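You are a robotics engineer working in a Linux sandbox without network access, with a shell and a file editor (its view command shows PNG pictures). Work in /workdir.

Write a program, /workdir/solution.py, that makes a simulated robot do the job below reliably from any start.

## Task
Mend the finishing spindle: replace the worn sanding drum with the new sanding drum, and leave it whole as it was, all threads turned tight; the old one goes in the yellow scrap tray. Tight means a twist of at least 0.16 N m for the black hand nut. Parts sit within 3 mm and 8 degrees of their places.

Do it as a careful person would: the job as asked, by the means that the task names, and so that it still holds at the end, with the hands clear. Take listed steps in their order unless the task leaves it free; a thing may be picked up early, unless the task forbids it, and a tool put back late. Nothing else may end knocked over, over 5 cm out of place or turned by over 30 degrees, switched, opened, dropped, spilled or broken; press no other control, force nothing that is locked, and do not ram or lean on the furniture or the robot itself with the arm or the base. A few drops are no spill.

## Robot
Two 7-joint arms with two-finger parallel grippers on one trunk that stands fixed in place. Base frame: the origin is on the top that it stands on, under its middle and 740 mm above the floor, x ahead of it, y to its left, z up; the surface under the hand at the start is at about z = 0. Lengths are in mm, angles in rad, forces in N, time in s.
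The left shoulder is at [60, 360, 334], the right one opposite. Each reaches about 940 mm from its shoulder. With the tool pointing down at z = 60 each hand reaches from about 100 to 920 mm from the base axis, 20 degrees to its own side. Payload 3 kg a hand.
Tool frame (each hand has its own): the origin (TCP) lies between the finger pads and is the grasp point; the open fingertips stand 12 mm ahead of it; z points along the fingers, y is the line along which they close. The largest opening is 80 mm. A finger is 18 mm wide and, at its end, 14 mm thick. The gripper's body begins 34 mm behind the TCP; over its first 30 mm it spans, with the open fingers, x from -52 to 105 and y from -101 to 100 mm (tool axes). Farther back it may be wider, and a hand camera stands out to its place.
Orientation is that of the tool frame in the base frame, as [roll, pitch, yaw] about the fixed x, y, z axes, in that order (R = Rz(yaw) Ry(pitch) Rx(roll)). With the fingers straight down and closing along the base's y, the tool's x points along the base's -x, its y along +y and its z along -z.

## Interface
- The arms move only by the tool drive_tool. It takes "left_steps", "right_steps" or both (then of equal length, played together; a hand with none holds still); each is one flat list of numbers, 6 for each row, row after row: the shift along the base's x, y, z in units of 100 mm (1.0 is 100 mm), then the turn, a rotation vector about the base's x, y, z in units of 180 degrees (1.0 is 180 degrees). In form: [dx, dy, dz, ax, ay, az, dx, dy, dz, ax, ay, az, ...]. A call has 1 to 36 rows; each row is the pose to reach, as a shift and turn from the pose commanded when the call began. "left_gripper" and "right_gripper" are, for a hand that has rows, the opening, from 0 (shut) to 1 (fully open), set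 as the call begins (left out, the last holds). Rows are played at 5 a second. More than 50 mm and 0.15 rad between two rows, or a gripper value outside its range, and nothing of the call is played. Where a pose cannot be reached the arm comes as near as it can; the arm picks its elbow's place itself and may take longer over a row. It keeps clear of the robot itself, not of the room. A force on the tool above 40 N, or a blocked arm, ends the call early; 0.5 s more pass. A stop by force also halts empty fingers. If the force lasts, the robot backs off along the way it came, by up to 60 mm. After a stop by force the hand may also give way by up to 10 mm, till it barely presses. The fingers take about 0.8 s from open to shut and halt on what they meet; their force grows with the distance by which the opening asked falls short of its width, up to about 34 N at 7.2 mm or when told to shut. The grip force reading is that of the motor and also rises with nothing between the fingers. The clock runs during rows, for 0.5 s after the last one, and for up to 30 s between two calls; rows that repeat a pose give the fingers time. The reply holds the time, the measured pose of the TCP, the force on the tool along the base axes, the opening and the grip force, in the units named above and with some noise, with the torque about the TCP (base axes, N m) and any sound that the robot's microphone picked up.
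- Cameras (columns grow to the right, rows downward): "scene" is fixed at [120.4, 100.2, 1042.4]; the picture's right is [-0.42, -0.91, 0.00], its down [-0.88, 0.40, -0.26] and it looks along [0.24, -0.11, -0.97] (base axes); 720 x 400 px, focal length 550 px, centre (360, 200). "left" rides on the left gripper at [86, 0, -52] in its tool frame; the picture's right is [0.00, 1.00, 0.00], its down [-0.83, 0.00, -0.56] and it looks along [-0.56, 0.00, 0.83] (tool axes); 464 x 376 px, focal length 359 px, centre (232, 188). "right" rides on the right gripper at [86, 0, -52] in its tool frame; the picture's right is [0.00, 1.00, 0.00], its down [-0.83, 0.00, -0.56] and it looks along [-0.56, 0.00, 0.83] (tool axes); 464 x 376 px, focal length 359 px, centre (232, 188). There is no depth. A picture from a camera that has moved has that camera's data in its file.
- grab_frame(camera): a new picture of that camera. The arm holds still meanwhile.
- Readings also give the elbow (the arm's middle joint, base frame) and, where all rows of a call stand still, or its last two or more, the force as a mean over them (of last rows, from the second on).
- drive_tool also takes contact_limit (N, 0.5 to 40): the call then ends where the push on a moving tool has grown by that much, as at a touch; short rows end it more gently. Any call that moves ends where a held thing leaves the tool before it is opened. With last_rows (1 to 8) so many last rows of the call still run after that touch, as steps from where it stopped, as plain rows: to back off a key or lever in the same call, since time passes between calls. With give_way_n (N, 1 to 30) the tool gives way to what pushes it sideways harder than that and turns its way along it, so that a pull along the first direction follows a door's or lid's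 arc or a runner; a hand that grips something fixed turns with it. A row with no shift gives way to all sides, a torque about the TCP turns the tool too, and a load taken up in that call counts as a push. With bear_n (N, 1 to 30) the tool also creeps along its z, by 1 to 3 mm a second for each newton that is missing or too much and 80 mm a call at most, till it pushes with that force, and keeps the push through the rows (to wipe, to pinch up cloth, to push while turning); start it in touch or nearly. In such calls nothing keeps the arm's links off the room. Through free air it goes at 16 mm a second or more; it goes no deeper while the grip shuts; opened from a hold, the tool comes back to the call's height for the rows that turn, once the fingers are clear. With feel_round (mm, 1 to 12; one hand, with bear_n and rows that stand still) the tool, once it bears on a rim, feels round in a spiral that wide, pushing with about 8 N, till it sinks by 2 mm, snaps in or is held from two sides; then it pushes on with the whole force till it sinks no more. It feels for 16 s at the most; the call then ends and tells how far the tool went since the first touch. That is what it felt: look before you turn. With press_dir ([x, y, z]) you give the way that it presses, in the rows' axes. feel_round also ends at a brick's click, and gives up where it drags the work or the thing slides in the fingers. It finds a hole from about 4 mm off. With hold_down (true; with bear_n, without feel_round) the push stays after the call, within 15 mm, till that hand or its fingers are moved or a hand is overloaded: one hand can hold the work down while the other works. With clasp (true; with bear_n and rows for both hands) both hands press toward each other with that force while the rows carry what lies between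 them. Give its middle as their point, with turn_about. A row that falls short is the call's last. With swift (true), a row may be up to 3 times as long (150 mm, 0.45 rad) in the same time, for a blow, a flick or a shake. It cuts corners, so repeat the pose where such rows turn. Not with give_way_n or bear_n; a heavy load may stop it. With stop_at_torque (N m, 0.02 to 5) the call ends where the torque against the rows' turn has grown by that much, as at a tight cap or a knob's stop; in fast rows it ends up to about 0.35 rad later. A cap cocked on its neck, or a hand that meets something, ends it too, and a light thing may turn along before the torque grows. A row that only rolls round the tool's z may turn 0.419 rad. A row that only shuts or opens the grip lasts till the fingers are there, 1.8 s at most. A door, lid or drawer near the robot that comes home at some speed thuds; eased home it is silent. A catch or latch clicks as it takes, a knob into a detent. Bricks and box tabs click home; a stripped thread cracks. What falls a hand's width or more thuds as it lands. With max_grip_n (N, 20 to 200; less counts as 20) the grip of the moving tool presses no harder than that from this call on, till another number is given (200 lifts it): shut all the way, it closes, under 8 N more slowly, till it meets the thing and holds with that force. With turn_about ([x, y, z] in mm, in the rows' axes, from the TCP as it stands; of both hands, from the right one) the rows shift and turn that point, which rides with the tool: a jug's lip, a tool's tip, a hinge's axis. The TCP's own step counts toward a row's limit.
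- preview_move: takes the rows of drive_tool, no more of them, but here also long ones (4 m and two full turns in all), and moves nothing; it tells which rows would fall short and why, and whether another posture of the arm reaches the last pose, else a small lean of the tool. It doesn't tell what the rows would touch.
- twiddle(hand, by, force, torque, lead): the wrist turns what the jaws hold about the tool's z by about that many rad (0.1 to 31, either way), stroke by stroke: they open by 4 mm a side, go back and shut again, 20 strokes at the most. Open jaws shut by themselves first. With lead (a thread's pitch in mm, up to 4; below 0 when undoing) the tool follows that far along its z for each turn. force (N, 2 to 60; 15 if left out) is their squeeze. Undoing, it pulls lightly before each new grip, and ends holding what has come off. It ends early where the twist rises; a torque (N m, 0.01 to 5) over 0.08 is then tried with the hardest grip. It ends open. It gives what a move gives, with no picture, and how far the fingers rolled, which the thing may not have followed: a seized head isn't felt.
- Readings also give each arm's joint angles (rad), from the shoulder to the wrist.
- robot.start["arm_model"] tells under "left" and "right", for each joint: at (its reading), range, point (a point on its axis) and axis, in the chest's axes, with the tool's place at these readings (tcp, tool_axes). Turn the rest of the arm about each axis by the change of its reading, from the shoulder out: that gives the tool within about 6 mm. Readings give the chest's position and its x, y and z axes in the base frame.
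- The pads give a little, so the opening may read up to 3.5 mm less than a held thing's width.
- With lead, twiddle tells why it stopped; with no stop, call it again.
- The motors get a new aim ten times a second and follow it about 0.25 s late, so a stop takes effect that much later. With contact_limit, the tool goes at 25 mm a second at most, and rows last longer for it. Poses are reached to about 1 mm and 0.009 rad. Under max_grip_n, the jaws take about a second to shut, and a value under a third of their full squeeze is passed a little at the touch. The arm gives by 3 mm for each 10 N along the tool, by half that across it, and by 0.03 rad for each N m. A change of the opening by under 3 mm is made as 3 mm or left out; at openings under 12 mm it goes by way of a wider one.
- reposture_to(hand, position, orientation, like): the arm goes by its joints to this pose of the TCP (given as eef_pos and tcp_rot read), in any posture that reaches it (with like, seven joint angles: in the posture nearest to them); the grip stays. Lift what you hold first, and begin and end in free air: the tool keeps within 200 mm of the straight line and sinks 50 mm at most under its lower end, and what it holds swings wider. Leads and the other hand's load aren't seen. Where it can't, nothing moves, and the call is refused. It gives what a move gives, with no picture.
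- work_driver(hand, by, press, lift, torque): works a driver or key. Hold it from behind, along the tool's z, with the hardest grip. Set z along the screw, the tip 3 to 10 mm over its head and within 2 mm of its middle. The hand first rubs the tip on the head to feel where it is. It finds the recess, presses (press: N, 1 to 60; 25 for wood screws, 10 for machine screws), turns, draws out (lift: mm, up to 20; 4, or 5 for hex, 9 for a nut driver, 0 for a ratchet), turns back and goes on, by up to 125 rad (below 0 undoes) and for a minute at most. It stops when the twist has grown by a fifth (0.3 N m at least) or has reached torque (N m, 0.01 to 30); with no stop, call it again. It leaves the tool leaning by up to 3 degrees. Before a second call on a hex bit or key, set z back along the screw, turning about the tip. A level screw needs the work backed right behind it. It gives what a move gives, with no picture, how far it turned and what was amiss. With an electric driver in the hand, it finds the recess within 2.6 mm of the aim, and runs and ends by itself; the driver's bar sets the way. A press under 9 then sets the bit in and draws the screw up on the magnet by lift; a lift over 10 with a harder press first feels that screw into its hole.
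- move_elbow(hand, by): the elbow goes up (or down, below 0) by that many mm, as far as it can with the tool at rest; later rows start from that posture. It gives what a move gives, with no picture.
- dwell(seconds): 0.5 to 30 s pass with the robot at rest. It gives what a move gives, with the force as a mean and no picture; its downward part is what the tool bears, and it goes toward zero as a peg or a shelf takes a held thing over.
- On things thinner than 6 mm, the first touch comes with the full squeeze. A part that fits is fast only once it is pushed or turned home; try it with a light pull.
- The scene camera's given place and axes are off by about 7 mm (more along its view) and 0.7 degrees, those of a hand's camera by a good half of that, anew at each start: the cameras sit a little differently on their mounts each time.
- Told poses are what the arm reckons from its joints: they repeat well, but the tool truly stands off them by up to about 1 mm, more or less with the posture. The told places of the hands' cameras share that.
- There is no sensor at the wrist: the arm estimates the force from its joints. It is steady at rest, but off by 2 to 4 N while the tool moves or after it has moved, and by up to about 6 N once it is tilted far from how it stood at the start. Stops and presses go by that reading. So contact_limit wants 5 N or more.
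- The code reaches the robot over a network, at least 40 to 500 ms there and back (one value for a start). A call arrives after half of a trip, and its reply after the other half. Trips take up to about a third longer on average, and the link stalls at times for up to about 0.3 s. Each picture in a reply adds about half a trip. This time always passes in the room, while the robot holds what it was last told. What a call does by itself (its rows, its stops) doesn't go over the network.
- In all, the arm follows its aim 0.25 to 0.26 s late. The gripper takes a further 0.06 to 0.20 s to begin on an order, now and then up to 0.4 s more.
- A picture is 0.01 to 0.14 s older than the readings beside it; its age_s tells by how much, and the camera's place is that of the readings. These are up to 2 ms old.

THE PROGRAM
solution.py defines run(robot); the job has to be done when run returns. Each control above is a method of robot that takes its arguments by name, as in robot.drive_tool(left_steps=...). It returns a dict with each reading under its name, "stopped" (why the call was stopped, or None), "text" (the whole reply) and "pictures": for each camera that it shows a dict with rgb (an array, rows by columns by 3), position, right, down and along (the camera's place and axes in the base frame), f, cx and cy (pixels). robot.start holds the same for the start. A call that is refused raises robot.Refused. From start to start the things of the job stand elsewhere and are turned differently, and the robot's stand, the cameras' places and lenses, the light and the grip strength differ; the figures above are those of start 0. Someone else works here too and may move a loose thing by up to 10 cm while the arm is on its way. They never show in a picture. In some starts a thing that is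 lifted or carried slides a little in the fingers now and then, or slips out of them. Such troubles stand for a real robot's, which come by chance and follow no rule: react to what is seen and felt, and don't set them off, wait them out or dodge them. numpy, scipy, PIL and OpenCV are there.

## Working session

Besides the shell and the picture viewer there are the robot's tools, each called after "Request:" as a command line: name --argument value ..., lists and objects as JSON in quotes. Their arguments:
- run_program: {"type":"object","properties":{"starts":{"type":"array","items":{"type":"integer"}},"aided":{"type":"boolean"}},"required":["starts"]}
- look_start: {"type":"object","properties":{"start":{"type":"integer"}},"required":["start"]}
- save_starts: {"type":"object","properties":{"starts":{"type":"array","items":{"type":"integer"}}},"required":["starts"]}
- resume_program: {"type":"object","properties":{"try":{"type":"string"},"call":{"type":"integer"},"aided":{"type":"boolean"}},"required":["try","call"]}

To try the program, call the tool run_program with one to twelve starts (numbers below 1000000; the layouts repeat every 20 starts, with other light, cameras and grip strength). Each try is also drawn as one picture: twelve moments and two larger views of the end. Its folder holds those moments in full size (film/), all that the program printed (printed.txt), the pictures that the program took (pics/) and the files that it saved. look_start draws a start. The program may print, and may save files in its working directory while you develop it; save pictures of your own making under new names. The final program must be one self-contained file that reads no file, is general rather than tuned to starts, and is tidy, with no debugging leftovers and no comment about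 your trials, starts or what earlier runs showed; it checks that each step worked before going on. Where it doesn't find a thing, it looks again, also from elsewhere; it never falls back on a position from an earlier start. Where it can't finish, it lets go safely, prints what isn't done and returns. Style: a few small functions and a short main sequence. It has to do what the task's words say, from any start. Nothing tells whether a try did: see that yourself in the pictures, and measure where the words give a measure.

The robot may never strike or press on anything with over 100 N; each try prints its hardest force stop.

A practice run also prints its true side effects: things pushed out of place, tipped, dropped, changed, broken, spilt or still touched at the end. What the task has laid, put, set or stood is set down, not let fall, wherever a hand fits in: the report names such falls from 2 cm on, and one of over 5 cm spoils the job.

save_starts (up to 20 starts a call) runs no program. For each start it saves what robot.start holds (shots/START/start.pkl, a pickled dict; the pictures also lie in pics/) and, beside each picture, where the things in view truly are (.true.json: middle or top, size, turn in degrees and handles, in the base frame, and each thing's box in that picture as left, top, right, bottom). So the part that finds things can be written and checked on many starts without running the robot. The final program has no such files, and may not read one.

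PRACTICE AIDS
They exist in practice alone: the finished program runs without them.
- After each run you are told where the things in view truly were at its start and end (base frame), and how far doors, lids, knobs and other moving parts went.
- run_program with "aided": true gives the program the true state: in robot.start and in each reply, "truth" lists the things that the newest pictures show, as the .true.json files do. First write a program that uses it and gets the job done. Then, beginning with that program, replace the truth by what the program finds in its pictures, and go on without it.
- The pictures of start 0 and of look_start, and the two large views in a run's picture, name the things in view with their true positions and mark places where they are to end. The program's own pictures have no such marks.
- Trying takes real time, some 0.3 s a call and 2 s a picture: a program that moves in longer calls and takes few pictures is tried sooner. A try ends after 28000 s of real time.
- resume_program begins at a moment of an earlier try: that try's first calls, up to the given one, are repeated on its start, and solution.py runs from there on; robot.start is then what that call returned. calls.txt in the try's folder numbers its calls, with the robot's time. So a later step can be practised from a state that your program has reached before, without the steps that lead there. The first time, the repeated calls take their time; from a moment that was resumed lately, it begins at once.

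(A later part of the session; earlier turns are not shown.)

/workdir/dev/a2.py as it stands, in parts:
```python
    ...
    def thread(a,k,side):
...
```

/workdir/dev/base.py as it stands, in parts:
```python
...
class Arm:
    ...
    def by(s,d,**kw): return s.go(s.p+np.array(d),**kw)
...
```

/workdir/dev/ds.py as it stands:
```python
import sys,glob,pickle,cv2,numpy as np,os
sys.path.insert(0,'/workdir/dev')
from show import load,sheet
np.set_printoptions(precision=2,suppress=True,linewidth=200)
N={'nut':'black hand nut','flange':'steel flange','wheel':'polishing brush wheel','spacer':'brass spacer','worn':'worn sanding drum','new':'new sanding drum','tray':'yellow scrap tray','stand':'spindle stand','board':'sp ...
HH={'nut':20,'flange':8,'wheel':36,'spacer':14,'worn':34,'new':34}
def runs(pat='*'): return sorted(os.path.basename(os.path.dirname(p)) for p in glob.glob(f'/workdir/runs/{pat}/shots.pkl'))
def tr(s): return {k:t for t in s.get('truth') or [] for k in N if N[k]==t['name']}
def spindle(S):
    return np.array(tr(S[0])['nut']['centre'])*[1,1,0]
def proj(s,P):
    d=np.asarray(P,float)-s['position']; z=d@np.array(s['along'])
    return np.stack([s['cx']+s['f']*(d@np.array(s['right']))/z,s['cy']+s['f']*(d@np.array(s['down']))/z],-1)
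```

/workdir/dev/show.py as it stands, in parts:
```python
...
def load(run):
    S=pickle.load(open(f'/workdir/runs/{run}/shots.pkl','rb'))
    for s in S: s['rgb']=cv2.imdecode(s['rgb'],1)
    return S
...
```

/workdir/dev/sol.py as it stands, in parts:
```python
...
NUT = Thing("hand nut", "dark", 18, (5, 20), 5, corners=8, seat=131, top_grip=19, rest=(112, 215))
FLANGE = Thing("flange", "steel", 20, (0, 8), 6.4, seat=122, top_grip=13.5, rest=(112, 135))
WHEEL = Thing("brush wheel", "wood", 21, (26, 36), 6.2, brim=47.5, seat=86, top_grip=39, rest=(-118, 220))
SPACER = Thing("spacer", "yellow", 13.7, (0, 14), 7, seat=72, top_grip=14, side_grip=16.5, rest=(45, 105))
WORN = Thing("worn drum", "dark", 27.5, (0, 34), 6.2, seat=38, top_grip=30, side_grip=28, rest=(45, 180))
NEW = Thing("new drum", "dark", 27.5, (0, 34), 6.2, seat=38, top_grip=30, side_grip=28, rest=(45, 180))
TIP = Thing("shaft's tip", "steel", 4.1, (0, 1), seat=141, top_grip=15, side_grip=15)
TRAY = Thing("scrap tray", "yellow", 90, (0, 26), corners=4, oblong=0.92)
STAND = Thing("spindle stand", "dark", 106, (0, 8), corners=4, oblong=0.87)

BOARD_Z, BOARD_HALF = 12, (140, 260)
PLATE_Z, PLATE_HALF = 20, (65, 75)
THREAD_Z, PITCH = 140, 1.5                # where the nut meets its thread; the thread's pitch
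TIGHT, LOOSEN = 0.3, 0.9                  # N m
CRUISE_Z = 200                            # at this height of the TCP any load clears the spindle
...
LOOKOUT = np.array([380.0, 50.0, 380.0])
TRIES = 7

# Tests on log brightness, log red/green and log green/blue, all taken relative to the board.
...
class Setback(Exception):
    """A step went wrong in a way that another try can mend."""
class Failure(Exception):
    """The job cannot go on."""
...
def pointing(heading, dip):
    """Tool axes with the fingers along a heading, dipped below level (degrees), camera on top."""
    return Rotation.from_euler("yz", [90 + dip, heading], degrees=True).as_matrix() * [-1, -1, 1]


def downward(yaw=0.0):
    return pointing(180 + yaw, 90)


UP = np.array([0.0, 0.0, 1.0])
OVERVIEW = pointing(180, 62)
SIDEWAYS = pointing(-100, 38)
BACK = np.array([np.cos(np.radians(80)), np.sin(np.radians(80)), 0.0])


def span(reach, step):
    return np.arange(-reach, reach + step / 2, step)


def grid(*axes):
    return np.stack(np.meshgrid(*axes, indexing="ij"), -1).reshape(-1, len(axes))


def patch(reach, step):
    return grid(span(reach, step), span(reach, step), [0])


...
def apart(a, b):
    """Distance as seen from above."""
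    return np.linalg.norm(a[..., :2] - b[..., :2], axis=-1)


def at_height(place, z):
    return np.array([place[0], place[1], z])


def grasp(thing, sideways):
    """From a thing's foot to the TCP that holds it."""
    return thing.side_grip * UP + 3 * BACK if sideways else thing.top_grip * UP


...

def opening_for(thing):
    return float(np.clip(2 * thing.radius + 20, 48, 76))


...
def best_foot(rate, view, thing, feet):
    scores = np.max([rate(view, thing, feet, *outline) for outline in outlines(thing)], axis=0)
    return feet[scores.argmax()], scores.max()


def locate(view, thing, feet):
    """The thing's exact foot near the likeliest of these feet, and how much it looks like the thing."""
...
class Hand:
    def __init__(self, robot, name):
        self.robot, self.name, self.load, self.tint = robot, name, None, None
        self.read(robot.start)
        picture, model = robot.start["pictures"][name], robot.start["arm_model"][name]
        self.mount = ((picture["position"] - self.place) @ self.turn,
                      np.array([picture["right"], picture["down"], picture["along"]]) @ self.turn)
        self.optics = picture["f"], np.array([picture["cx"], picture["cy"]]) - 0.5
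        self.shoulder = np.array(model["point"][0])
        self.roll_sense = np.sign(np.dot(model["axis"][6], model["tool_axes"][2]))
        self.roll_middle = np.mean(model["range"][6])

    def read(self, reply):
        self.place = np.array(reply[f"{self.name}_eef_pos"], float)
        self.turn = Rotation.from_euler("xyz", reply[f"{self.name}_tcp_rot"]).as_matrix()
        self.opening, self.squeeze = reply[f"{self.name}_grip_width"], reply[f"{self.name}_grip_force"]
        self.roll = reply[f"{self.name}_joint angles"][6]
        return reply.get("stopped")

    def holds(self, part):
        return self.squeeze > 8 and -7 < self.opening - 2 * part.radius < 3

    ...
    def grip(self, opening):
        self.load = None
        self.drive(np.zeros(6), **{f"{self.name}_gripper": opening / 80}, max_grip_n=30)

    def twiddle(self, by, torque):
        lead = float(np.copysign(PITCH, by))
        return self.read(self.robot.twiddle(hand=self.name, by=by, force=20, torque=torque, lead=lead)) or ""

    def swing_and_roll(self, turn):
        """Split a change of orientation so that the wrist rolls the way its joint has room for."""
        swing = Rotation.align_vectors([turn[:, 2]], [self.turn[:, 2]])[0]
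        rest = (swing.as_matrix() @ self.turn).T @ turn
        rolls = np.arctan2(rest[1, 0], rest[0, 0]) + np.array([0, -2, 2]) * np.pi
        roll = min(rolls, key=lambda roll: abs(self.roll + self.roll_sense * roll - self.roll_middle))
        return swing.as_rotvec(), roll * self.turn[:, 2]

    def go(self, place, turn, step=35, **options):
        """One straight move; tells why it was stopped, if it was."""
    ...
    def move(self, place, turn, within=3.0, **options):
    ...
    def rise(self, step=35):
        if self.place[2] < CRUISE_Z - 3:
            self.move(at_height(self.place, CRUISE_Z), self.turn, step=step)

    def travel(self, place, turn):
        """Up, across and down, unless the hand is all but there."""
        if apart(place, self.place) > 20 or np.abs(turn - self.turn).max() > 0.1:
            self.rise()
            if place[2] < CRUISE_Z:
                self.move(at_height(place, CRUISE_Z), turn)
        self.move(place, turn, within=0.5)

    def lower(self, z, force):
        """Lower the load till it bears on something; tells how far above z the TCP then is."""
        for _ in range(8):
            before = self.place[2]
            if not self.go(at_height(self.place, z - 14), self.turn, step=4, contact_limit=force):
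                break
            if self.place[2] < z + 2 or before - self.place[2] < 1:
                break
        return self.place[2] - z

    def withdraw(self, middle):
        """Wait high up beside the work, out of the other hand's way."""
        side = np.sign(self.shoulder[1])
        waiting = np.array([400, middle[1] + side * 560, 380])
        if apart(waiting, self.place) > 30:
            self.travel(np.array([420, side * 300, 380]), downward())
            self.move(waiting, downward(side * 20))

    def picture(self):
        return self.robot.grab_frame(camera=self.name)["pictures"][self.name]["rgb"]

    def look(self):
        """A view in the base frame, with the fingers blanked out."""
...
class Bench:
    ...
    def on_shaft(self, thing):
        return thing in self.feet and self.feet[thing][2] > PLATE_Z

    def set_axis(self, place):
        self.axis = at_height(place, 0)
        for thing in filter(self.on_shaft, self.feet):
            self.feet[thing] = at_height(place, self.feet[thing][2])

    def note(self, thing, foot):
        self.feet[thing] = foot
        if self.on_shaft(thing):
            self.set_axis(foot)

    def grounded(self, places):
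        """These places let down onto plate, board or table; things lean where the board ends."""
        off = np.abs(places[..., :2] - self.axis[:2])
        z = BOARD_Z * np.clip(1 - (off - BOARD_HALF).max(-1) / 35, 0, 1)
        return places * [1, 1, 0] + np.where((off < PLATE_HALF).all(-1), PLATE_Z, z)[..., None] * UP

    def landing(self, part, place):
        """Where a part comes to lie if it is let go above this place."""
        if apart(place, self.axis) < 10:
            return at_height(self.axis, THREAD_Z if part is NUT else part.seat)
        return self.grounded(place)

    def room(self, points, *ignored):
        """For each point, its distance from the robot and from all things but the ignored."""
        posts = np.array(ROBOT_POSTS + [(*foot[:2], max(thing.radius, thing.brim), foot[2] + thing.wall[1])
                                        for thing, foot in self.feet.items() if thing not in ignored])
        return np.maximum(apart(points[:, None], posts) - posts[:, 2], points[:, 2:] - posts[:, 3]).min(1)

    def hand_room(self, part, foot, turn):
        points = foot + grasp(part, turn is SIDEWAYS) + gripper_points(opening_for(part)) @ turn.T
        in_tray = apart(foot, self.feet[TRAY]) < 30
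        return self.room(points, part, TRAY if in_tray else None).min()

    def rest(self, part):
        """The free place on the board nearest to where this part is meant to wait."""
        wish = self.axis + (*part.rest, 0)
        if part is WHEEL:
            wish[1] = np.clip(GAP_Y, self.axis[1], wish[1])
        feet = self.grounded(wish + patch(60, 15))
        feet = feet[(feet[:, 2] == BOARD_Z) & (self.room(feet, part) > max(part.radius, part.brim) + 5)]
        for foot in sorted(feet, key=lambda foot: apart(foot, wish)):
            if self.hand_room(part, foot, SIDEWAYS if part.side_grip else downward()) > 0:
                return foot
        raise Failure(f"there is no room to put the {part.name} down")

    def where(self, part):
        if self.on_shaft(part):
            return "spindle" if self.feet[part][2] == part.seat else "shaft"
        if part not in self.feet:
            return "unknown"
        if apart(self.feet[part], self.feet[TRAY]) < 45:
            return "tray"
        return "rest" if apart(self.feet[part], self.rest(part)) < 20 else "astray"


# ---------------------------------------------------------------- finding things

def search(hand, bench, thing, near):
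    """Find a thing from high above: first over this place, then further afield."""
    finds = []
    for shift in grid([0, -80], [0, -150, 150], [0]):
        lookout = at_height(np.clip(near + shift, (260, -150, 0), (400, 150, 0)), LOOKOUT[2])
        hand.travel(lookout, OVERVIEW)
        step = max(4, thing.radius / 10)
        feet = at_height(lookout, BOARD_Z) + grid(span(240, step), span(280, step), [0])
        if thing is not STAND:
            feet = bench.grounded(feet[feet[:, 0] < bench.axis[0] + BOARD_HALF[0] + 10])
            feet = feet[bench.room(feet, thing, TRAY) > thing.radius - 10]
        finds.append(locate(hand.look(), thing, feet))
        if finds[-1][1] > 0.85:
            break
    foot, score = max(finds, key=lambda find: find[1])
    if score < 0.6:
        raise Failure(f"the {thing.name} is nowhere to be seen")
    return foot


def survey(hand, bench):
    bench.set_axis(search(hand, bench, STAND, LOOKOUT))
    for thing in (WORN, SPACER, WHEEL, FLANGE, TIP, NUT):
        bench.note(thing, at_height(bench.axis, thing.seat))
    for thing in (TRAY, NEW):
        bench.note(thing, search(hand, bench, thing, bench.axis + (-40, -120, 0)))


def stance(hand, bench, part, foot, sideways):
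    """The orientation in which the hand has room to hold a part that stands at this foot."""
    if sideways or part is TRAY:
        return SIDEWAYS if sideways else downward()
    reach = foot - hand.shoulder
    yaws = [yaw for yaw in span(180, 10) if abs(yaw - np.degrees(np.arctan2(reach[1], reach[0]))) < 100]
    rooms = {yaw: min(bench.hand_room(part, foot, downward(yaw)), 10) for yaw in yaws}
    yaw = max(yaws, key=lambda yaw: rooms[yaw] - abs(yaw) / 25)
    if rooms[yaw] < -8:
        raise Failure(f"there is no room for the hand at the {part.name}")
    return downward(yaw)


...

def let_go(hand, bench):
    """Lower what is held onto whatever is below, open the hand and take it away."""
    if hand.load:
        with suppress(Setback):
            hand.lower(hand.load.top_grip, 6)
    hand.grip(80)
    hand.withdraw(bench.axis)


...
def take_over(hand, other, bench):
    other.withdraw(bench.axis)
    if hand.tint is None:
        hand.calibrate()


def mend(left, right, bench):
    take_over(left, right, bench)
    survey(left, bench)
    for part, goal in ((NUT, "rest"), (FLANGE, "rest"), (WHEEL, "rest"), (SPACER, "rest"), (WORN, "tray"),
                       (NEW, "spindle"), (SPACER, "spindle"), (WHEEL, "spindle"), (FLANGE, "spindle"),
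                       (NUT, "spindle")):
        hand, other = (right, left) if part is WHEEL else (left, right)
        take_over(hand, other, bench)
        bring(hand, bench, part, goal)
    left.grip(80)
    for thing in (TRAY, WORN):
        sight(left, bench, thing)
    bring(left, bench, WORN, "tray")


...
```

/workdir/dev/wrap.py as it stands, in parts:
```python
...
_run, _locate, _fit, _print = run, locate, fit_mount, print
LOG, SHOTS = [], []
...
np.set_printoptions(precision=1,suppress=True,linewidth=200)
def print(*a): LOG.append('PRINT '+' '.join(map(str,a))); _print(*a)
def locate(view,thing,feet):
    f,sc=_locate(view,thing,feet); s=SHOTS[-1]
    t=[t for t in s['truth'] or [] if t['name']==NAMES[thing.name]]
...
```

```bash
cd /workdir && cp dev/sol.py dev/sol_v1.py && python3 - <<'E'
s=open('dev/sol.py').read()
def rep(a,b,n=1):
    global s
    assert s.count(a)==n,(a,s.count(a))
    s=s.replace(a,b)
def between(a,b,new):
    global s
    i=s.index(a); j=s.index(b,i); s=s[:i]+new+s[j:]

rep('''TRIES = 7
''','''ABOVE, LEANING, SIDE = 90, 58, 38         # degrees by which the fingers dip below level in a grip
WRIST, FOLDED = 200, 300                  # from the TCP back to the wrist; its least distance from the shoulder
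TRIES = 9
''')
rep('''BOARD_Z, BOARD_HALF''','''STEPS = [(NUT, "rest"), (FLANGE, "rest"), (WHEEL, "rest"), (SPACER, "rest"), (WORN, "tray"),
         (NEW, "spindle"), (SPACER, "spindle"), (WHEEL, "spindle"), (FLANGE, "spindle"), (NUT, "spindle")]

BOARD_Z, BOARD_HALF''')
rep('return pointing(180 + yaw, 90)','return pointing(180 + yaw, ABOVE)')
rep('SIDEWAYS = pointing(-100, 38)\nBACK = np.array([np.cos(np.radians(80)), np.sin(np.radians(80)), 0.0])\n','SIDEWAYS = pointing(-100, SIDE)\n')
between('def grasp(','def opening_for','''def grasp(thing, turn):
    """From a thing's foot to the TCP that holds it; leaning fingers reach lower with their corners."""
    lean = at_height(turn[:, 2], 0)
    if turn is SIDEWAYS:
        return thing.side_grip * UP - 4 * lean
    return (thing.top_grip + 6 * np.linalg.norm(lean)) * UP


def hover(thing, turn):
    """From a thing's foot to the TCP that has it in the middle of the picture."""
    return np.array([-22.0, 0.0, 180.0]) if thing is TRAY else grasp(thing, turn) - 58 * turn[:, 2]


''')
rep('''self.robot, self.name, self.load, self.tint = robot, name, None, None''','''self.robot, self.name = robot, name
        self.load, self.dip, self.tint = None, ABOVE, None''')
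between('    def twiddle(','    def swing_and_roll','''    def twiddle(self, sense, torque):
        """Turn the nut along its thread till something ends it; tells what did."""
        start = self.place[2]
        for _ in range(8):
            stopped = self.read(self.robot.twiddle(hand=self.name, by=20 * sense, force=20, torque=torque,
                                                   lead=PITCH * sense))
            if stopped or abs(self.place[2] - start) > 15:
                break
        return stopped or ""

''')
between('    def lower(','    def withdraw','''    def lower(self, z, force):
        """Lower the load, slowly at last, till it bears on something; tells how far above z that is."""
        for _ in range(9):
            before = self.place[2]
            goal, step = (z + 8, 4) if before > z + 11 else (z - 14, 1.5)
            touched = self.go(at_height(self.place, goal), self.turn, step=step, contact_limit=force)
            if self.place[2] < z + 2 or touched and before - self.place[2] < 0.7:
                break
        return self.place[2] - z

''')
between('    def landing(','    def room(','''    def mouth(self, part):
        """Where a part comes to lie if it is slid over the shaft."""
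        return at_height(self.axis, THREAD_Z if part is NUT else part.seat)

''')
rep('foot + grasp(part, turn is SIDEWAYS) +','foot + grasp(part, turn) +')
between('    def where(','# ---------------------------------------------------------------- finding','''    def where(self, part):
        if self.on_shaft(part):
            return "spindle"
        if apart(self.feet[part], self.feet[TRAY]) < 45:
            return "tray"
        return "rest" if apart(self.feet[part], self.rest(part)) < 20 else "astray"


''')
between('def search(','def survey','''def search(hand, bench, thing, near):
    """Find a thing from high above, on the bench or on the shaft: first over this place, then further afield."""
    finds = []
    for shift in grid([0, -80], [0, -150, 150], [0]):
        lookout = at_height(np.clip(near + shift, (260, hand.shoulder[1] - 510, 0), (400, hand.shoulder[1] + 510, 0)),
                            LOOKOUT[2])
        hand.travel(lookout, OVERVIEW)
        step = max(4, thing.radius / 10)
        feet = at_height(lookout, BOARD_Z) + grid(span(240, step), span(280, step), [0])
        if thing is not STAND:
            feet = bench.grounded(feet[feet[:, 0] < bench.axis[0] + BOARD_HALF[0] + 10])
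            feet = feet[bench.room(feet, thing, TRAY) > thing.radius - 10]
        if thing.seat and bench.room(bench.mouth(thing)[None], thing, TIP) > -3:
            feet = np.vstack([feet, bench.mouth(thing) + patch(4, 2)])
        finds.append(locate(hand.look(), thing, feet))
        if finds[-1][1] > 0.85:
            break
    foot, score = max(finds, key=lambda find: find[1])
    if score < 0.6:
        raise Failure(f"the {thing.name} is nowhere to be seen")
    return foot


''')
between('def stance(','def let_go','''def ease(hand, bench, part, foot, turn):
    """How much room hand and arm have for this grip; below 0 they are cramped."""
    folding = apart(foot - WRIST * turn[:, 2], hand.shoulder) - FOLDED
    return min(bench.hand_room(part, foot, turn), folding, 10)


def stance(hand, bench, part, foot, dip):
    """The easiest orientation for a grip at this dip."""
    if dip == SIDE or part is TRAY:
        return downward() if part is TRAY else SIDEWAYS
    reach = foot - hand.shoulder
    yaws = [yaw for yaw in span(180, 10) if abs(yaw - np.degrees(np.arctan2(reach[1], reach[0]))) < 100]
    yaw = max(yaws, key=lambda yaw: ease(hand, bench, part, foot, pointing(180 + yaw, dip)) - abs(yaw) / 25)
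    return pointing(180 + yaw, dip)


def easiest_dip(hand, bench, part, *feet):
    """From above, unless the hand has to lean to hold the part at one of these places."""
    return max((ABOVE, LEANING), key=lambda dip: min(
        0, *(ease(hand, bench, part, foot, stance(hand, bench, part, foot, dip)) for foot in feet)))


def sight(hand, bench, thing, dip=ABOVE):
    """Measure a thing's place from close by. False if it had gone and had to be searched for."""
    foot = bench.feet[thing]
    turn = stance(hand, bench, thing, foot, dip)
    hand.travel(foot + hover(thing, turn), turn)
    seen, score = locate(hand.look(), thing, foot + patch(16, 2))
    if score > 0.45 and apart(seen, foot) < 15:
        bench.note(thing, seen)
        return True
    if bench.on_shaft(thing):
        stand = search(hand, bench, STAND, foot)
        if apart(stand, bench.axis) > 12:
            bench.set_axis(stand)
            return False
    bench.note(thing, search(hand, bench, thing, foot))
    return False


def sight_spindle(hand, bench, dip):
    """Measure the spindle's axis by the topmost part on it, or by the bare shaft."""
    parts = [part for part in (NUT, FLANGE, WHEEL, SPACER, NEW) if bench.on_shaft(part)]
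    if not sight(hand, bench, parts[0] if parts else TIP, dip):
        raise Setback("the spindle was not where it had been")


# ---------------------------------------------------------------- handling parts

def screw_tight(hand, bench):
    """The nut is home only if the twist rises after it has run down the whole thread."""
    hand.load, start = None, hand.place[2]
    tight = "twist" in hand.twiddle(1, TIGHT)
    z = THREAD_Z - (start - hand.place[2])
    if not tight or z > NUT.seat + 2.5:
        bench.note(NUT, at_height(bench.axis, np.clip(z, NUT.seat, THREAD_Z)))
        raise Setback("it did not draw tight on its seat")
    bench.note(NUT, at_height(bench.axis, NUT.seat))


def pick_up(hand, bench, part, dip):
    if bench.hand_room(part, bench.feet[part], stance(hand, bench, part, bench.feet[part], dip)) < -8:
        raise Failure(f"there is no room for the hand at the {part.name}")
    if not sight(hand, bench, part, dip):
        raise Setback("it was not where it had been")
    foot = bench.feet[part]
    turn = stance(hand, bench, part, foot, dip)
    hand.travel(foot + hover(part, turn), turn)
    hand.move(foot + grasp(part, turn), turn, within=0.5, step=8, contact_limit=8)
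    hand.grip(0)
    if not hand.holds(part):
        raise Setback("the fingers missed it")
    if part is NUT and bench.on_shaft(NUT) and "come off" not in hand.twiddle(-1, LOOSEN):
        raise Setback("it did not come off its thread")
    hand.load, hand.dip = part, dip
    del bench.feet[part]
    hand.rise(step=12)


def set_down(hand, bench, foot):
    part = hand.load
    turn = stance(hand, bench, part, foot, hand.dip)
    place = foot + grasp(part, turn)
    hand.travel(place + 25 * UP, turn)
    if not -13 < hand.lower(place[2], 6) < 16:
        raise Setback("it did not come to stand where it should")
    hand.grip(opening_for(part) - 8)
    bench.note(part, foot)
    sight(hand, bench, part, hand.dip)


def slide_on(hand, bench):
    part, foot = hand.load, bench.mouth(hand.load)
    turn = stance(hand, bench, part, foot, hand.dip)
    place = foot + grasp(part, turn)
    hand.travel(at_height(place, CRUISE_Z), turn)
    if not -4 < hand.lower(place[2], 7 if part is NUT else 10) < 12:
        raise Setback("it did not go down onto its seat")
    bench.note(part, foot)
    if part is NUT:
        screw_tight(hand, bench)
    hand.grip(opening_for(part))
    sight(hand, bench, part, hand.dip)


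def scrap(hand, bench):
    sight(hand, bench, TRAY)
    set_down(hand, bench, bench.feet[TRAY] + 4 * UP)
    sight(hand, bench, TRAY)


def hop(hand, bench, part, goal):
    """One pick and place toward the goal; the way to and from the spindle leads over the part's rest."""
    at_spindle = bench.on_shaft(part) or goal == "spindle" and bench.where(part) == "rest"
    if bench.on_shaft(part) or goal == "spindle" and not at_spindle:
        goal = "rest"
    if at_spindle:
        dip = SIDE if part.side_grip else ABOVE
    else:
        dip = easiest_dip(hand, bench, part, bench.feet[part], bench.feet[TRAY] if goal == "tray" else bench.rest(part))
    hand.grip(opening_for(part))
    if goal == "spindle":
        sight_spindle(hand, bench, dip)
    pick_up(hand, bench, part, dip)
    if goal == "spindle":
        slide_on(hand, bench)
    elif goal == "tray":
        scrap(hand, bench)
    else:
        set_down(hand, bench, bench.rest(part))


def recover(hand, bench, part):
    """After a setback: put down what is still held, rise with an open hand, and find what has fallen."""
    if hand.load:
        with suppress(Setback):
            hand.rise(step=12)
            set_down(hand, bench, bench.rest(part))
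    if hand.load:
        raise Failure(f"the {part.name} could not be put down")
    hand.grip(opening_for(part))
    hand.rise()
    if part not in bench.feet:
        bench.note(part, search(hand, bench, part, hand.place))


def bring(hand, bench, part, goal):
    """Move a part till it has been set down and seen at its goal: "rest", "tray" or "spindle"."""
    for _ in range(TRIES):
        try:
            hop(hand, bench, part, goal)
            if bench.where(part) == goal:
                return
        except Setback as setback:
            print(f"{part.name}: {setback}; trying again")
            recover(hand, bench, part)
    raise Failure(f"the {part.name} did not get to the {goal}")


''')
s=s[:s.index('def mend(')]+'''def mend(left, right, bench, steps):
    """Work off the steps, taking each from the list when it is done."""
    take_over(left, right, bench)
    survey(left, bench)
    while steps:
        part, goal = steps[0]
        hand, other = (right, left) if part is WHEEL else (left, right)
        take_over(hand, other, bench)
        bring(hand, bench, part, goal)
        del steps[0]
        if part is NUT and not steps:
            for thing in (TRAY, WORN):
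                sight(left, bench, thing)
            if bench.where(WORN) != "tray":
                steps.append((WORN, "tray"))


def run(robot):
    left, right, bench, steps = Hand(robot, "left"), Hand(robot, "right"), Bench(), list(STEPS)
    try:
        mend(left, right, bench, steps)
        print("The new drum is fitted, the nut is tight and the worn drum is in the scrap tray.")
    except (Failure, Setback, robot.Refused) as trouble:
        print(f"Stopped: {trouble}. Not done:", ", ".join(f"{part.name} to the {goal}" for part, goal in steps))
    for hand in (left, right):
        with suppress(Failure, Setback, robot.Refused):
            let_go(hand, bench)
'''
open('dev/sol.py','w').write(s)
E
cat > dev/plan.py <<'E'
import sys,pickle; sys.path.insert(0,'/workdir/dev')
from sol import *
np.set_printoptions(precision=2,suppress=True,linewidth=200)
class R: start=pickle.load(open('/workdir/shots/0/start.pkl','rb'))
H={n:Hand(R,n) for n in('left','right')}
for S,N in (((370,60),(296,-122)),((370,160),(296,-22)),((270,10),(147,-179)),((320,160),(183,-25)),((320,-40),(184,-216)),((370,-40),(248,-217)),((270,160),(160,-20)),((270,110),(160,-70)),((270,60),(160,-120)),((320,110),(200,-70))):
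    b=Bench(); b.set_axis(np.array(S+(0,),float))
    for t in (WORN,SPACER,WHEEL,FLANGE,TIP,NUT): b.note(t,at_height(b.axis,t.seat))
    b.note(TRAY,b.axis+(55,-175,12)); b.note(NEW,b.grounded(np.array(N+(0,),float)))
    out=[]
    def st(h,p,f,dip):
        T=stance(H[h],b,p,f,dip); return f"{round(np.degrees(np.arctan2(-T[1,0],-T[0,0])))}/{ease(H[h],b,p,f,T):.0f}" if dip!=SIDE else 's'
    for h,p,g,sp in (('left',NUT,'rest',1),('left',FLANGE,'rest',1),('right',WHEEL,'rest',1),('left',SPACER,'rest',1),('left',WORN,'rest',1),('left',WORN,'tray',0),('left',NEW,'rest',0),('left',NEW,'s',1),('left',SPACER,'s',1),('right',WHEEL,'s',1),('left',FLANGE,'s',1),('left',NUT,'s',1)):
        f=b.rest(p) if g=='rest' else b.feet[TRAY]+4*UP if g=='tray' else at_height(b.axis,p.seat)
        dip=(SIDE if p.side_grip else ABOVE) if sp else easiest_dip(H[h],b,p,b.feet[p],f)
        a=st(h,p,b.feet[p],dip); del b.feet[p]
        out.append(f"{p.name[:3]}{'L' if dip==LEANING else ''} {a}>{st(h,p,f,dip)}{(f-b.axis)[:2].round() if g=='rest' and np.abs((f-b.axis)[:2]-p.rest).max()>1 else ''}"); b.note(p,f); assert b.where(p)[0]==g[0]
    print(S,' | '.join(out))
E
python3 dev/plan.py; cat dev/ev4.py | head -40
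```

```text
(370, 60) han 0/9>0/10 | fla 0/2>0/10 | bru 0/10>0/10[-118.  110.] | spa s>s | wor s>s | wor 0/10>0/10 | new 0/10>0/10 | new s>s | spa s>s | bru 0/10>0/10 | fla 0/10>0/2 | han 0/10>0/9
(370, 160) han 0/9>0/10 | fla 0/2>0/10 | bru 0/10>0/10[-118.   10.] | spa s>s | wor s>s | wor 0/10>0/10 | new 0/10>0/10 | new s>s | spa s>s | bru 0/10>0/10 | fla 0/10>0/2 | han 0/10>0/9
(270, 10) han 0/9>0/10 | fla 0/2>0/10 | bru 0/10>0/10[-118.  160.] | spa s>s | wor s>s | wor 0/6>0/10 | new 10/10>0/6 | new s>s | spa s>s | bru 0/10>0/10 | fla 0/10>0/2 | han 0/10>0/9
(320, 160) han 0/9>0/10 | fla 0/2>0/10 | bru 0/10>0/10[-118.   10.] | spa s>s | wor s>s | wor 0/6>0/10 | new 20/10>0/6 | new s>s | spa s>s | bru 0/10>0/10 | fla 0/10>0/2 | han 0/10>0/9
(320, -40) han 0/9>0/10 | fla 0/2>0/10 | bru 0/10>0/10[-118.  210.] | spa s>s | wor s>s | wor 0/10>0/10 | new 0/10>0/10 | new s>s | spa s>s | bru 0/10>0/10 | fla 0/10>0/2 | han 0/10>0/9
(370, -40) han 0/9>0/10 | fla 0/2>0/10 | bru 0/10>0/10[-118.  210.] | spa s>s | wor s>s | wor 0/10>0/10 | new 0/10>0/10 | new s>s | spa s>s | bru 0/10>0/10 | fla 0/10>0/2 | han 0/10>0/9
(270, 160) han 0/-10>0/10 | fla 0/-10>0/10 | bru 0/10>0/10[-118.   10.] | spa s>s | wor s>s | worL 0/10>0/10 | newL 0/10>0/10 | new s>s | spa s>s | bru 0/10>0/10 | fla 0/10>0/-10 | han 0/10>0/-10
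(270, 110) han 0/9>0/10 | fla 0/2>0/10 | bru 0/10>0/10[-118.   60.] | spa s>s | wor s>s | worL 0/10>0/10 | newL 0/10>0/10 | new s>s | spa s>s | bru 0/10>0/10 | fla 0/10>0/2 | han 0/10>0/9
(270, 60) han 0/9>0/10 | fla 0/2>0/10 | bru 0/10>0/10[-118.  110.] | spa s>s | wor s>s | worL 0/10>0/10 | newL 0/10>0/10 | new s>s | spa s>s | bru 0/10>0/10 | fla 0/10>0/2 | han 0/10>0/9
(320, 110) han 0/9>0/10 | fla 0/2>0/10 | bru 0/10>0/10[-118.   60.] | spa s>s | wor s>s | wor 0/10>0/10 | new 0/10>0/10 | new s>s | spa s>s | bru 0/10>0/10 | fla 0/10>0/2 | han 0/10>0/9
import sys; sys.path.insert(0,'/workdir/dev')
from ds import *
import sol
from sol import *
from collections import defaultdict
import base
assert np.allclose(base.tool(-100,38),SIDEWAYS) and np.allclose(base.down(20),downward(20))
MP=np.array([86.,0,-52]); MA=np.array([[0,1,0],[-.827,0,-.5623],[-.5623,0,.827]])
TH={'nut':NUT,'flange':FLANGE,'wheel':WHEEL,'spacer':SPACER,'worn':WORN,'new':NEW,'tip':TIP,'tray':TRAY,'stand':STAND}
def V(s,rgb,pl,ax,t=0): return View(np.float32(log_colours(rgb)-t),s['f'],np.array([s['cx'],s['cy']])-.5,pl,ax)
def cal(S,arm):
    L=[s for s in S if s['arm']==arm and s['tag'] in('survey','survey2','cal') and s['w']>79][:3]
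    return fit_mount(V(L[0],np.max([s['rgb'] for s in L],0),MP,MA),L[0]['w'])
def mk(s,c,t):
    v=V(s,s['rgb'],s['p']+s['R']@c[0],c[1]@s['R'].T,t)
    (u0,v0),(u1,v1)=v.pixels(s['p']+np.array([[9.5,-s['w']/2+2.5,10],[9.5,s['w']/2-2.5,10]])@s['R'].T).astype(int)
    v.image[v0:,:max(u0,0)]=v.image[v1:,u1:]=np.nan
    return v
def tint(S,arm,c,Sp):
    s=[s for s in S if s['arm']==arm and s['tag'] in('survey','cal')][0]
    g=np.array([[x,y,12] for x in range(-130,131,10) for y in range(-250,251,10) if abs(x)>85 or y>100])+Sp
    return np.nanmedian(mk(s,c,0).colours(g[None])[0],0)
RUNS=[r for r in runs() if '013'<r[:3]<'022']
_c={}
def get(r):
    if r not in _c: _c[r]=load(r)
    return _c[r]
def cases():
    for r in RUNS:
        S=get(r); Sp=spindle(S)
        for arm in('right','left'):
            c=cal(S,arm); t=tint(S,arm,c,Sp); n=0
            for s in S:
                if s['arm']!=arm: continue
                T=tr(s); k=s['part']; side='side' if s['R'][2,2]>-.9 else 'top'
                if s['tag'] in('hover','on') and k in T and T[k]['tilt']<3 and np.linalg.norm((T[k]['centre']-s['p'])[:2])<70:
                    f=np.array(T[k]['centre'])-UP*HH[k]/2; on=f[2]>30
                    yield (arm,k,side,'shaft' if on else 'board'),r,s,mk(s,c,t),k,f
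                if s['tag']=='cal':
                    n+=1
```

```bash
cd /workdir && cat > dev/faults.py <<'E'

# ================= development only: injected faults
import os
RNG=np.random.default_rng(int.from_bytes(os.urandom(4),'little'))
PRANK,DROP=@PRANK@,@DROP@
_hop,_go=hop,Hand.go
DONE=set(); STATE={'prank':False,'drops':0}
def hop(hand,bench,part,goal):
    _hop(hand,bench,part,goal)
    if part in DONE or bench.where(part)!='rest' or RNG.random()>PRANK: return
    DONE.add(part); old=bench.feet[part].copy(); STATE['prank']=True
    for k in range(200):
        to=(np.array([60,360,0])-old)[:2]; a=np.arctan2(to[1],to[0])+RNG.normal()*(0.6 if k<20 else 3)
        f=bench.grounded(old+RNG.uniform(60,100)*np.array([np.cos(a),np.sin(a),0]))
        if f[2]!=BOARD_Z or bench.room(f[None],part)[0]<max(part.radius,part.brim)+8: continue
        dip=easiest_dip(hand,bench,part,old,f)
        if bench.hand_room(part,f,stance(hand,bench,part,f,dip))>0: break
    else: STATE['prank']=False; return
    print(f'[prank {part.name} {old.round()} -> {f.round()} dip {dip}]')
    try:
        hand.grip(opening_for(part)); pick_up(hand,bench,part,dip); set_down(hand,bench,f); bench.note(part,old)
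    finally: STATE['prank']=False
def go(self,place,turn,step=35,**o):
    if self.load and not STATE['prank'] and STATE['drops']<5 and np.linalg.norm(place-self.place)>15 and RNG.random()<DROP:
        STATE['drops']+=1; part=self.load; u=RNG.random()
        _go(self,self.place+u*(place-self.place),self.turn,step,**o)
        print(f'[drop {part.name} at {self.place.round()}]')
        self.grip(min(80,self.opening+14)); self.grip(0)
        raise Setback('it slipped out of the fingers')
    return _go(self,place,turn,step,**o)
Hand.go=go
E
cat > dev/build.sh <<'E'
#!/bin/bash
cd /workdir
if [ -n "$1" ]; then cat dev/sol.py dev/wrap.py <(sed "s/@PRANK@/$1/; s/@DROP@/$2/" dev/faults.py) > solution.py; else cat dev/sol.py dev/wrap.py > solution.py; fi
python3 -m py_compile solution.py
E
chmod +x dev/build.sh; dev/build.sh 1 0
```

```text
(no output)
```

Request:
run_program --starts '[4,15,0]' --aided true

```text
start 4: the program ran to its end; ended at 569 s after 263 calls; force stops 0; side effects: none; picture: runs/030_start4/film.png
truly, at the start (base frame, mm): new sanding drum middle [205.0, -120.0, 29.0], turned 142.0 degrees; polishing brush wheel middle [270.0, 10.0, 104.0], turned -90.0 degrees; steel flange middle [270.0, 10.0, 126.0], turned -90.0 degrees; black hand nut middle [270.0, 10.0, 141.0], turned -90.0 degrees; scrap tray top [325.0, -165.0, 16.0], turned -90.0 degrees; spindle leaflet middle [539.0, -6.0, 133.0], turned -90.0 degrees; yellow scrap tray middle [325.0, -165.0, 25.0], turned -90.0 degrees; orange buffing cloth middle [386.0, -419.0, 15.0], its own corners [[335.0, -399.0, 1.0], [272.0, -452.0, 12.0], [486.0, -387.0, 1.0], [444.0, -318.0, 1.0]], 30% lying open; spindle stand middle [270.0, 10.0, 77.0], turned -90.0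 degrees; spindle board middle [270.0, 10.0, 6.0], turned -90.0 degrees
truly, at the end (base frame, mm): new sanding drum middle [205.0, -120.0, 29.0], turned 142.0 degrees; brass spacer middle [315.0, 116.0, 19.0], turned -89.0 degrees; polishing brush wheel middle [202.0, 231.0, 30.0], turned -90.0 degrees; steel flange middle [321.0, 162.0, 16.0], turned -91.0 degrees; black hand nut middle [269.0, 186.0, 22.0], turned -93.0 degrees; worn sanding drum middle [270.0, 10.0, 55.0], turned -90.0 degrees; scrap tray top [325.0, -165.0, 16.0], turned -90.0 degrees; blue work t-shirt middle [382.0, 493.0, 44.0], its own corners (two of the hem, then the upper outer ends) [[288.0, 485.0, 4.0], [392.0, 512.0, 2.0], [301.0, 364.0, 12.0], [313.0, 552.0, 1.0]], the middle of its top edge [492.0, 461.0, 4.0], 12% lying open; orange buffing cloth middle [386.0, -419.0, 15.0], its own corners [[335.0, -399.0, 1.0], [272.0, -452.0, 12.0], [486.0, -387.0, 1.0], [444.0, -318.0, 1.0]], 30% lying open
[prank hand nut [384. 225.  12.] -> [311. 216.  12.] dip 58]
[prank flange [383. 144.  12.] -> [322. 162.  12.] dip 90]
[prank brush wheel [152. 171.  12.] -> [201. 232.  12.] dip 90]
[prank spacer [315. 116.  12.] -> [257. 183.  12.] dip 58]
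spacer: the left hand met something; trying again
spacer: the left hand met something; trying again
spacer: the left hand met something; trying again
spacer: the left hand met something; trying again
spacer: the left hand met something; trying again
spacer: the left hand met something; trying again
spacer: the left hand met something; trying again
spacer: the left hand met something; trying again
spacer: the left hand met something; trying again
Stopped: the spacer did not get to the rest. Not done: spacer to the rest, worn drum to the tray, new drum to the spindle, spacer to the spindle, brush wheel to the spindle, flange to the spindle, hand nut to the spindle

start 15: the program ran to its end; ended at 649 s after 259 calls; force stops 2, the hardest at 40 N; side effects: none; picture: runs/030_start15/film.png
truly, at the start (base frame, mm): new sanding drum middle [183.0, -25.0, 29.0], turned 53.0 degrees; polishing brush wheel middle [320.0, 160.0, 104.0], turned -90.0 degrees; steel flange middle [320.0, 160.0, 126.0], turned -90.0 degrees; black hand nut middle [320.0, 160.0, 141.0], turned -90.0 degrees; worn sanding drum middle [320.0, 160.0, 55.0], turned -90.0 degrees; scrap tray top [375.0, -15.0, 16.0], turned -90.0 degrees; spindle leaflet middle [584.0, 169.0, 133.0], turned -92.0 degrees; yellow scrap tray middle [375.0, -15.0, 25.0], turned -90.0 degrees; blue work t-shirt middle [432.0, 643.0, 44.0], its own corners (two of the hem, then the upper outer ends) [[338.0, 635.0, 4.0], [443.0, 661.0, 2.0], [351.0, 514.0, 12.0], [363.0, 702.0, 1.0]], the middle of its top edge [542.0, 611.0, 4.0], 12% lying open; orange buffing cloth middle [436.0, -269.0, 15.0], its own corners [[385.0, -249.0, 1.0], [322.0, -302.0, 12.0], [536.0, -237.0, 1.0],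 [494.0, -168.0, 1.0]], 30% lying open; spindle stand middle [320.0, 160.0, 77.0], turned -90.0 degrees
truly, at the end (base frame, mm): new sanding drum middle [183.0, -25.0, 29.0], turned 53.0 degrees; brass spacer middle [365.0, 265.0, 19.0], turned -90.0 degrees; polishing brush wheel middle [211.0, 246.0, 30.0], turned -76.0 degrees; steel flange middle [398.0, 216.0, 23.0], turned -77.0 degrees; black hand nut middle [352.0, 321.0, 22.0], turned -97.0 degrees; worn sanding drum middle [320.0, 160.0, 55.0], turned -90.0 degrees; blue work t-shirt middle [432.0, 643.0, 44.0], its own corners (two of the hem, then the upper outer ends) [[338.0, 635.0, 4.0], [443.0, 661.0, 2.0], [351.0, 514.0, 12.0], [363.0, 702.0, 1.0]], the middle of its top edge [542.0, 611.0, 4.0], 12% lying open; orange buffing cloth middle [436.0, -269.0, 15.0], its own corners [[385.0, -249.0, 1.0], [322.0, -302.0, 12.0], [536.0, -237.0, 1.0], [494.0, -168.0, 1.0]], 30% lying open
[prank hand nut [434. 374.  12.] -> [353. 321.  12.] dip 58]
[prank flange [433. 295.  12.] -> [391. 218.  12.] dip 58]
[prank brush wheel [202. 170.  12.] -> [209. 246.  12.] dip 90]
[prank spacer [365. 266.  12.] -> [315. 329.  12.] dip 58]
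spacer: the left hand met something; trying again
spacer: the left hand met something; trying again
spacer: the left hand met something; trying again
spacer: the left hand met something; trying again
spacer: the left hand met something; trying again
spacer: the left hand met something; trying again
spacer: the left hand met something; trying again
spacer: the left hand met something; trying again
spacer: the left hand met something; trying again
Stopped: the spacer did not get to the rest. Not done: spacer to the rest, worn drum to the tray, new drum to the spindle, spacer to the spindle, brush wheel to the spindle, flange to the spindle, hand nut to the spindle

start 0: the program ran to its end; ended at 522 s after 249 calls; force stops 0; side effects: none; picture: runs/030_start0/film.png
truly, at the start (base frame, mm): new sanding drum middle [296.0, -122.0, 29.0], turned -14.0 degrees; polishing brush wheel middle [370.0, 60.0, 104.0], turned -90.0 degrees; steel flange middle [370.0, 60.0, 126.0], turned -90.0 degrees; black hand nut middle [370.0, 60.0, 141.0], turned -90.0 degrees; scrap tray top [425.0, -115.0, 16.0], turned -90.0 degrees; spindle leaflet middle [630.0, 60.0, 133.0], turned -90.0 degrees; orange buffing cloth middle [486.0, -369.0, 15.0], its own corners [[435.0, -349.0, 1.0], [372.0, -402.0, 12.0], [586.0, -337.0, 1.0], [544.0, -268.0, 1.0]], 30% lying open; yellow scrap tray middle [425.0, -115.0, 25.0], turned -90.0 degrees; blue work t-shirt middle [482.0, 543.0, 44.0], its own corners (two of the hem, then the upper outer ends) [[388.0, 535.0, 4.0], [492.0, 562.0, 2.0], [401.0, 414.0, 12.0], [413.0, 602.0, 1.0]], the middle of its top edge [592.0, 511.0, 4.0], 12% lying open
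truly, at the end (base frame, mm): new sanding drum middle [296.0, -122.0, 29.0], turned -14.0 degrees; brass spacer middle [417.0, 162.0, 24.0], turned -89.0 degrees; polishing brush wheel middle [318.0, 230.0, 30.0], turned -87.0 degrees; steel flange middle [402.0, 183.0, 16.0], turned -60.0 degrees; black hand nut middle [432.0, 220.0, 22.0], turned -85.0 degrees; worn sanding drum middle [370.0, 60.0, 55.0], turned -90.0 degrees; scrap tray top [425.0, -115.0, 16.0], turned -90.0 degrees; blue work t-shirt middle [482.0, 543.0, 44.0], its own corners (two of the hem, then the upper outer ends) [[388.0, 535.0, 4.0], [492.0, 562.0, 2.0], [401.0, 414.0, 12.0], [413.0, 602.0, 1.0]], the middle of its top edge [592.0, 511.0, 4.0], 12% lying open; orange buffing cloth middle [486.0, -369.0, 15.0], its own corners [[435.0, -349.0, 1.0], [372.0, -402.0, 12.0], [586.0, -337.0, 1.0], [544.0, -268.0, 1.0]], 30% lying open
[prank hand nut [485. 275.  12.] -> [433. 213.  12.] dip 90]
[prank flange [483. 195.  12.] -> [402. 184.  12.] dip 90]
[prank brush wheel [252. 170.  12.] -> [317. 230.  12.] dip 90]
[prank spacer [418. 163.  12.] -> [377. 237.  12.] dip 90]
spacer: the left hand met something; trying again
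spacer: the left hand met something; trying again
spacer: the left hand met something; trying again
spacer: the left hand met something; trying again
spacer: the left hand met something; trying again
spacer: the left hand met something; trying again
spacer: the left hand met something; trying again
spacer: the left hand met something; trying again
spacer: the left hand met something; trying again
Stopped: the spacer did not get to the rest. Not done: spacer to the rest, worn drum to the tray, new drum to the spindle, spacer to the spindle, brush wheel to the spindle, flange to the spindle, hand nut to the spindle
```

```bash
cd /workdir && cat > dev/ed.py <<'E'
class Ed:
    def __init__(e,p='/workdir/dev/sol.py'): e.p=p; e.s=open(p).read()
    def rep(e,a,b,n=1):
        assert e.s.count(a)==n,(a,e.s.count(a)); e.s=e.s.replace(a,b)
    def between(e,a,b,new):
        i=e.s.index(a); j=e.s.index(b,i); e.s=e.s[:i]+new+e.s[j:]
    def save(e): open(e.p,'w').write(e.s)
E
python3 - <<'E'
import sys; sys.path.insert(0,'/workdir/dev')
from ed import Ed
e=Ed()
e.rep('hand.travel(place + 25 * UP, turn)','hand.travel(place + 40 * UP, turn)')
e.rep('''wish + patch(60, 15))''','''wish + patch(90, 15))''')
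e.rep('''key=lambda foot: apart(foot, wish)):''','''key=lambda foot: apart(foot, wish) - 0.6 * foot[0]):''')
e.rep('''"""The free place on the board nearest to where this part is meant to wait."""''','''"""A free place on the board near where this part is meant to wait, rather further out than in."""''')
e.between('def search(','    finds = []','''def overlook(hand, near):
    """A view from high above, as near over this place as the arm goes with ease."""
    side = hand.shoulder[1]
    hand.travel(np.clip(near, (260, side - 510, LOOKOUT[2]), (400, side + 510, LOOKOUT[2])), OVERVIEW)
    return hand.look()


def search(hand, bench, thing, near):
    """Find a thing on the bench or on the shaft: first around this place, then further afield."""
''')
e.between('        lookout = at_height(np.clip(near','        if thing is not STAND','''        view, step = overlook(hand, near + shift), max(4, thing.radius / 10)
        feet = at_height(hand.place, BOARD_Z) + grid(span(240, step), span(280, step), [0])
''')
e.rep('finds.append(locate(hand.look(), thing, feet))','finds.append(locate(view, thing, feet))')
e.rep('''def ease(''','''def review(hand, bench):
    """Search for every loose thing that is no longer seen where it was."""
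    view = overlook(hand, bench.axis)
    for thing, foot in list(bench.feet.items()):
        if not bench.on_shaft(thing) and best_foot(likeness, view, thing, foot + patch(8, 2))[1] < 0.6:
            with suppress(Failure):
                bench.note(thing, search(hand, bench, thing, foot))


def ease(''')
e.rep('''rise with an open hand, and find what has fallen."""''','''find what has fallen and see what else has moved."""''')
e.rep('''        bench.note(part, search(hand, bench, part, hand.place))
''','''        bench.note(part, search(hand, bench, part, hand.place))
    review(hand, bench)
''')
e.save()
f=Ed('/workdir/dev/faults.py')
f.between('def hop(','def go(','''HIDDEN=[NUT,FLANGE,WHEEL,SPACER][RNG.integers(4)]
def prank(hand,bench,part):
    DONE.add(part); old=bench.feet[part].copy(); STATE['prank']=True
    for k in range(200):
        to=(np.array([60,360,0])-old)[:2]; a=np.arctan2(to[1],to[0])+RNG.normal()*(0.8 if k<20 else 3)
        f=bench.grounded(old+RNG.uniform(50,100)*np.array([np.cos(a),np.sin(a),0])); r=max(part.radius,part.brim)
        if f[2]!=BOARD_Z or bench.room(f[None],part)[0]<r+8 or (np.abs(f-bench.axis)[:2]<np.add(PLATE_HALF,r+3)).all(): continue
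        dip=easiest_dip(hand,bench,part,old,f)
        if bench.hand_room(part,f,stance(hand,bench,part,f,dip))>0: break
    else: STATE['prank']=False; return
    LOG.append(f'PRINT [prank {part.name} {old.round()} -> {f.round()} dip {dip}]')
    try:
        hand.grip(opening_for(part)); pick_up(hand,bench,part,dip); set_down(hand,bench,f); bench.note(part,old)
    finally: STATE['prank']=False
def hop(hand,bench,part,goal):
    if part not in DONE and bench.where(part)=='rest' and RNG.random()<PRANK: prank(hand,bench,part)
    _hop(hand,bench,part,goal)
    if PRANK and part is HIDDEN and part not in DONE and bench.where(part)=='rest': prank(hand,bench,part)
''')
f.save()
w=Ed('/workdir/dev/wrap.py')
w.rep("def print(*a): LOG.append('PRINT '+' '.join(map(str,a))); _print(*a)","def print(*a):\n    LOG.append('PRINT '+' '.join(map(str,a)))\n    if 'trying again' not in a[0]: _print(*a)")
w.save()
E
dev/build.sh 0.8 0; cat > dev/sum.sh <<'E'
#!/bin/bash
for r in "$@"; do echo == $r; grep -E "leant|short|PRINT|thud|crack|click|stopped in row [0-9]+ \(\w+ hand\): the (force|held)|blocked" $r/log.txt | sed -E 's/ w=.* el=/ el=/; s/; the commanded pose.*//' | cut -c1-${W:-210} | head -${N:-24}; done
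E
chmod +x dev/sum.sh
```

```text
(no output)
```

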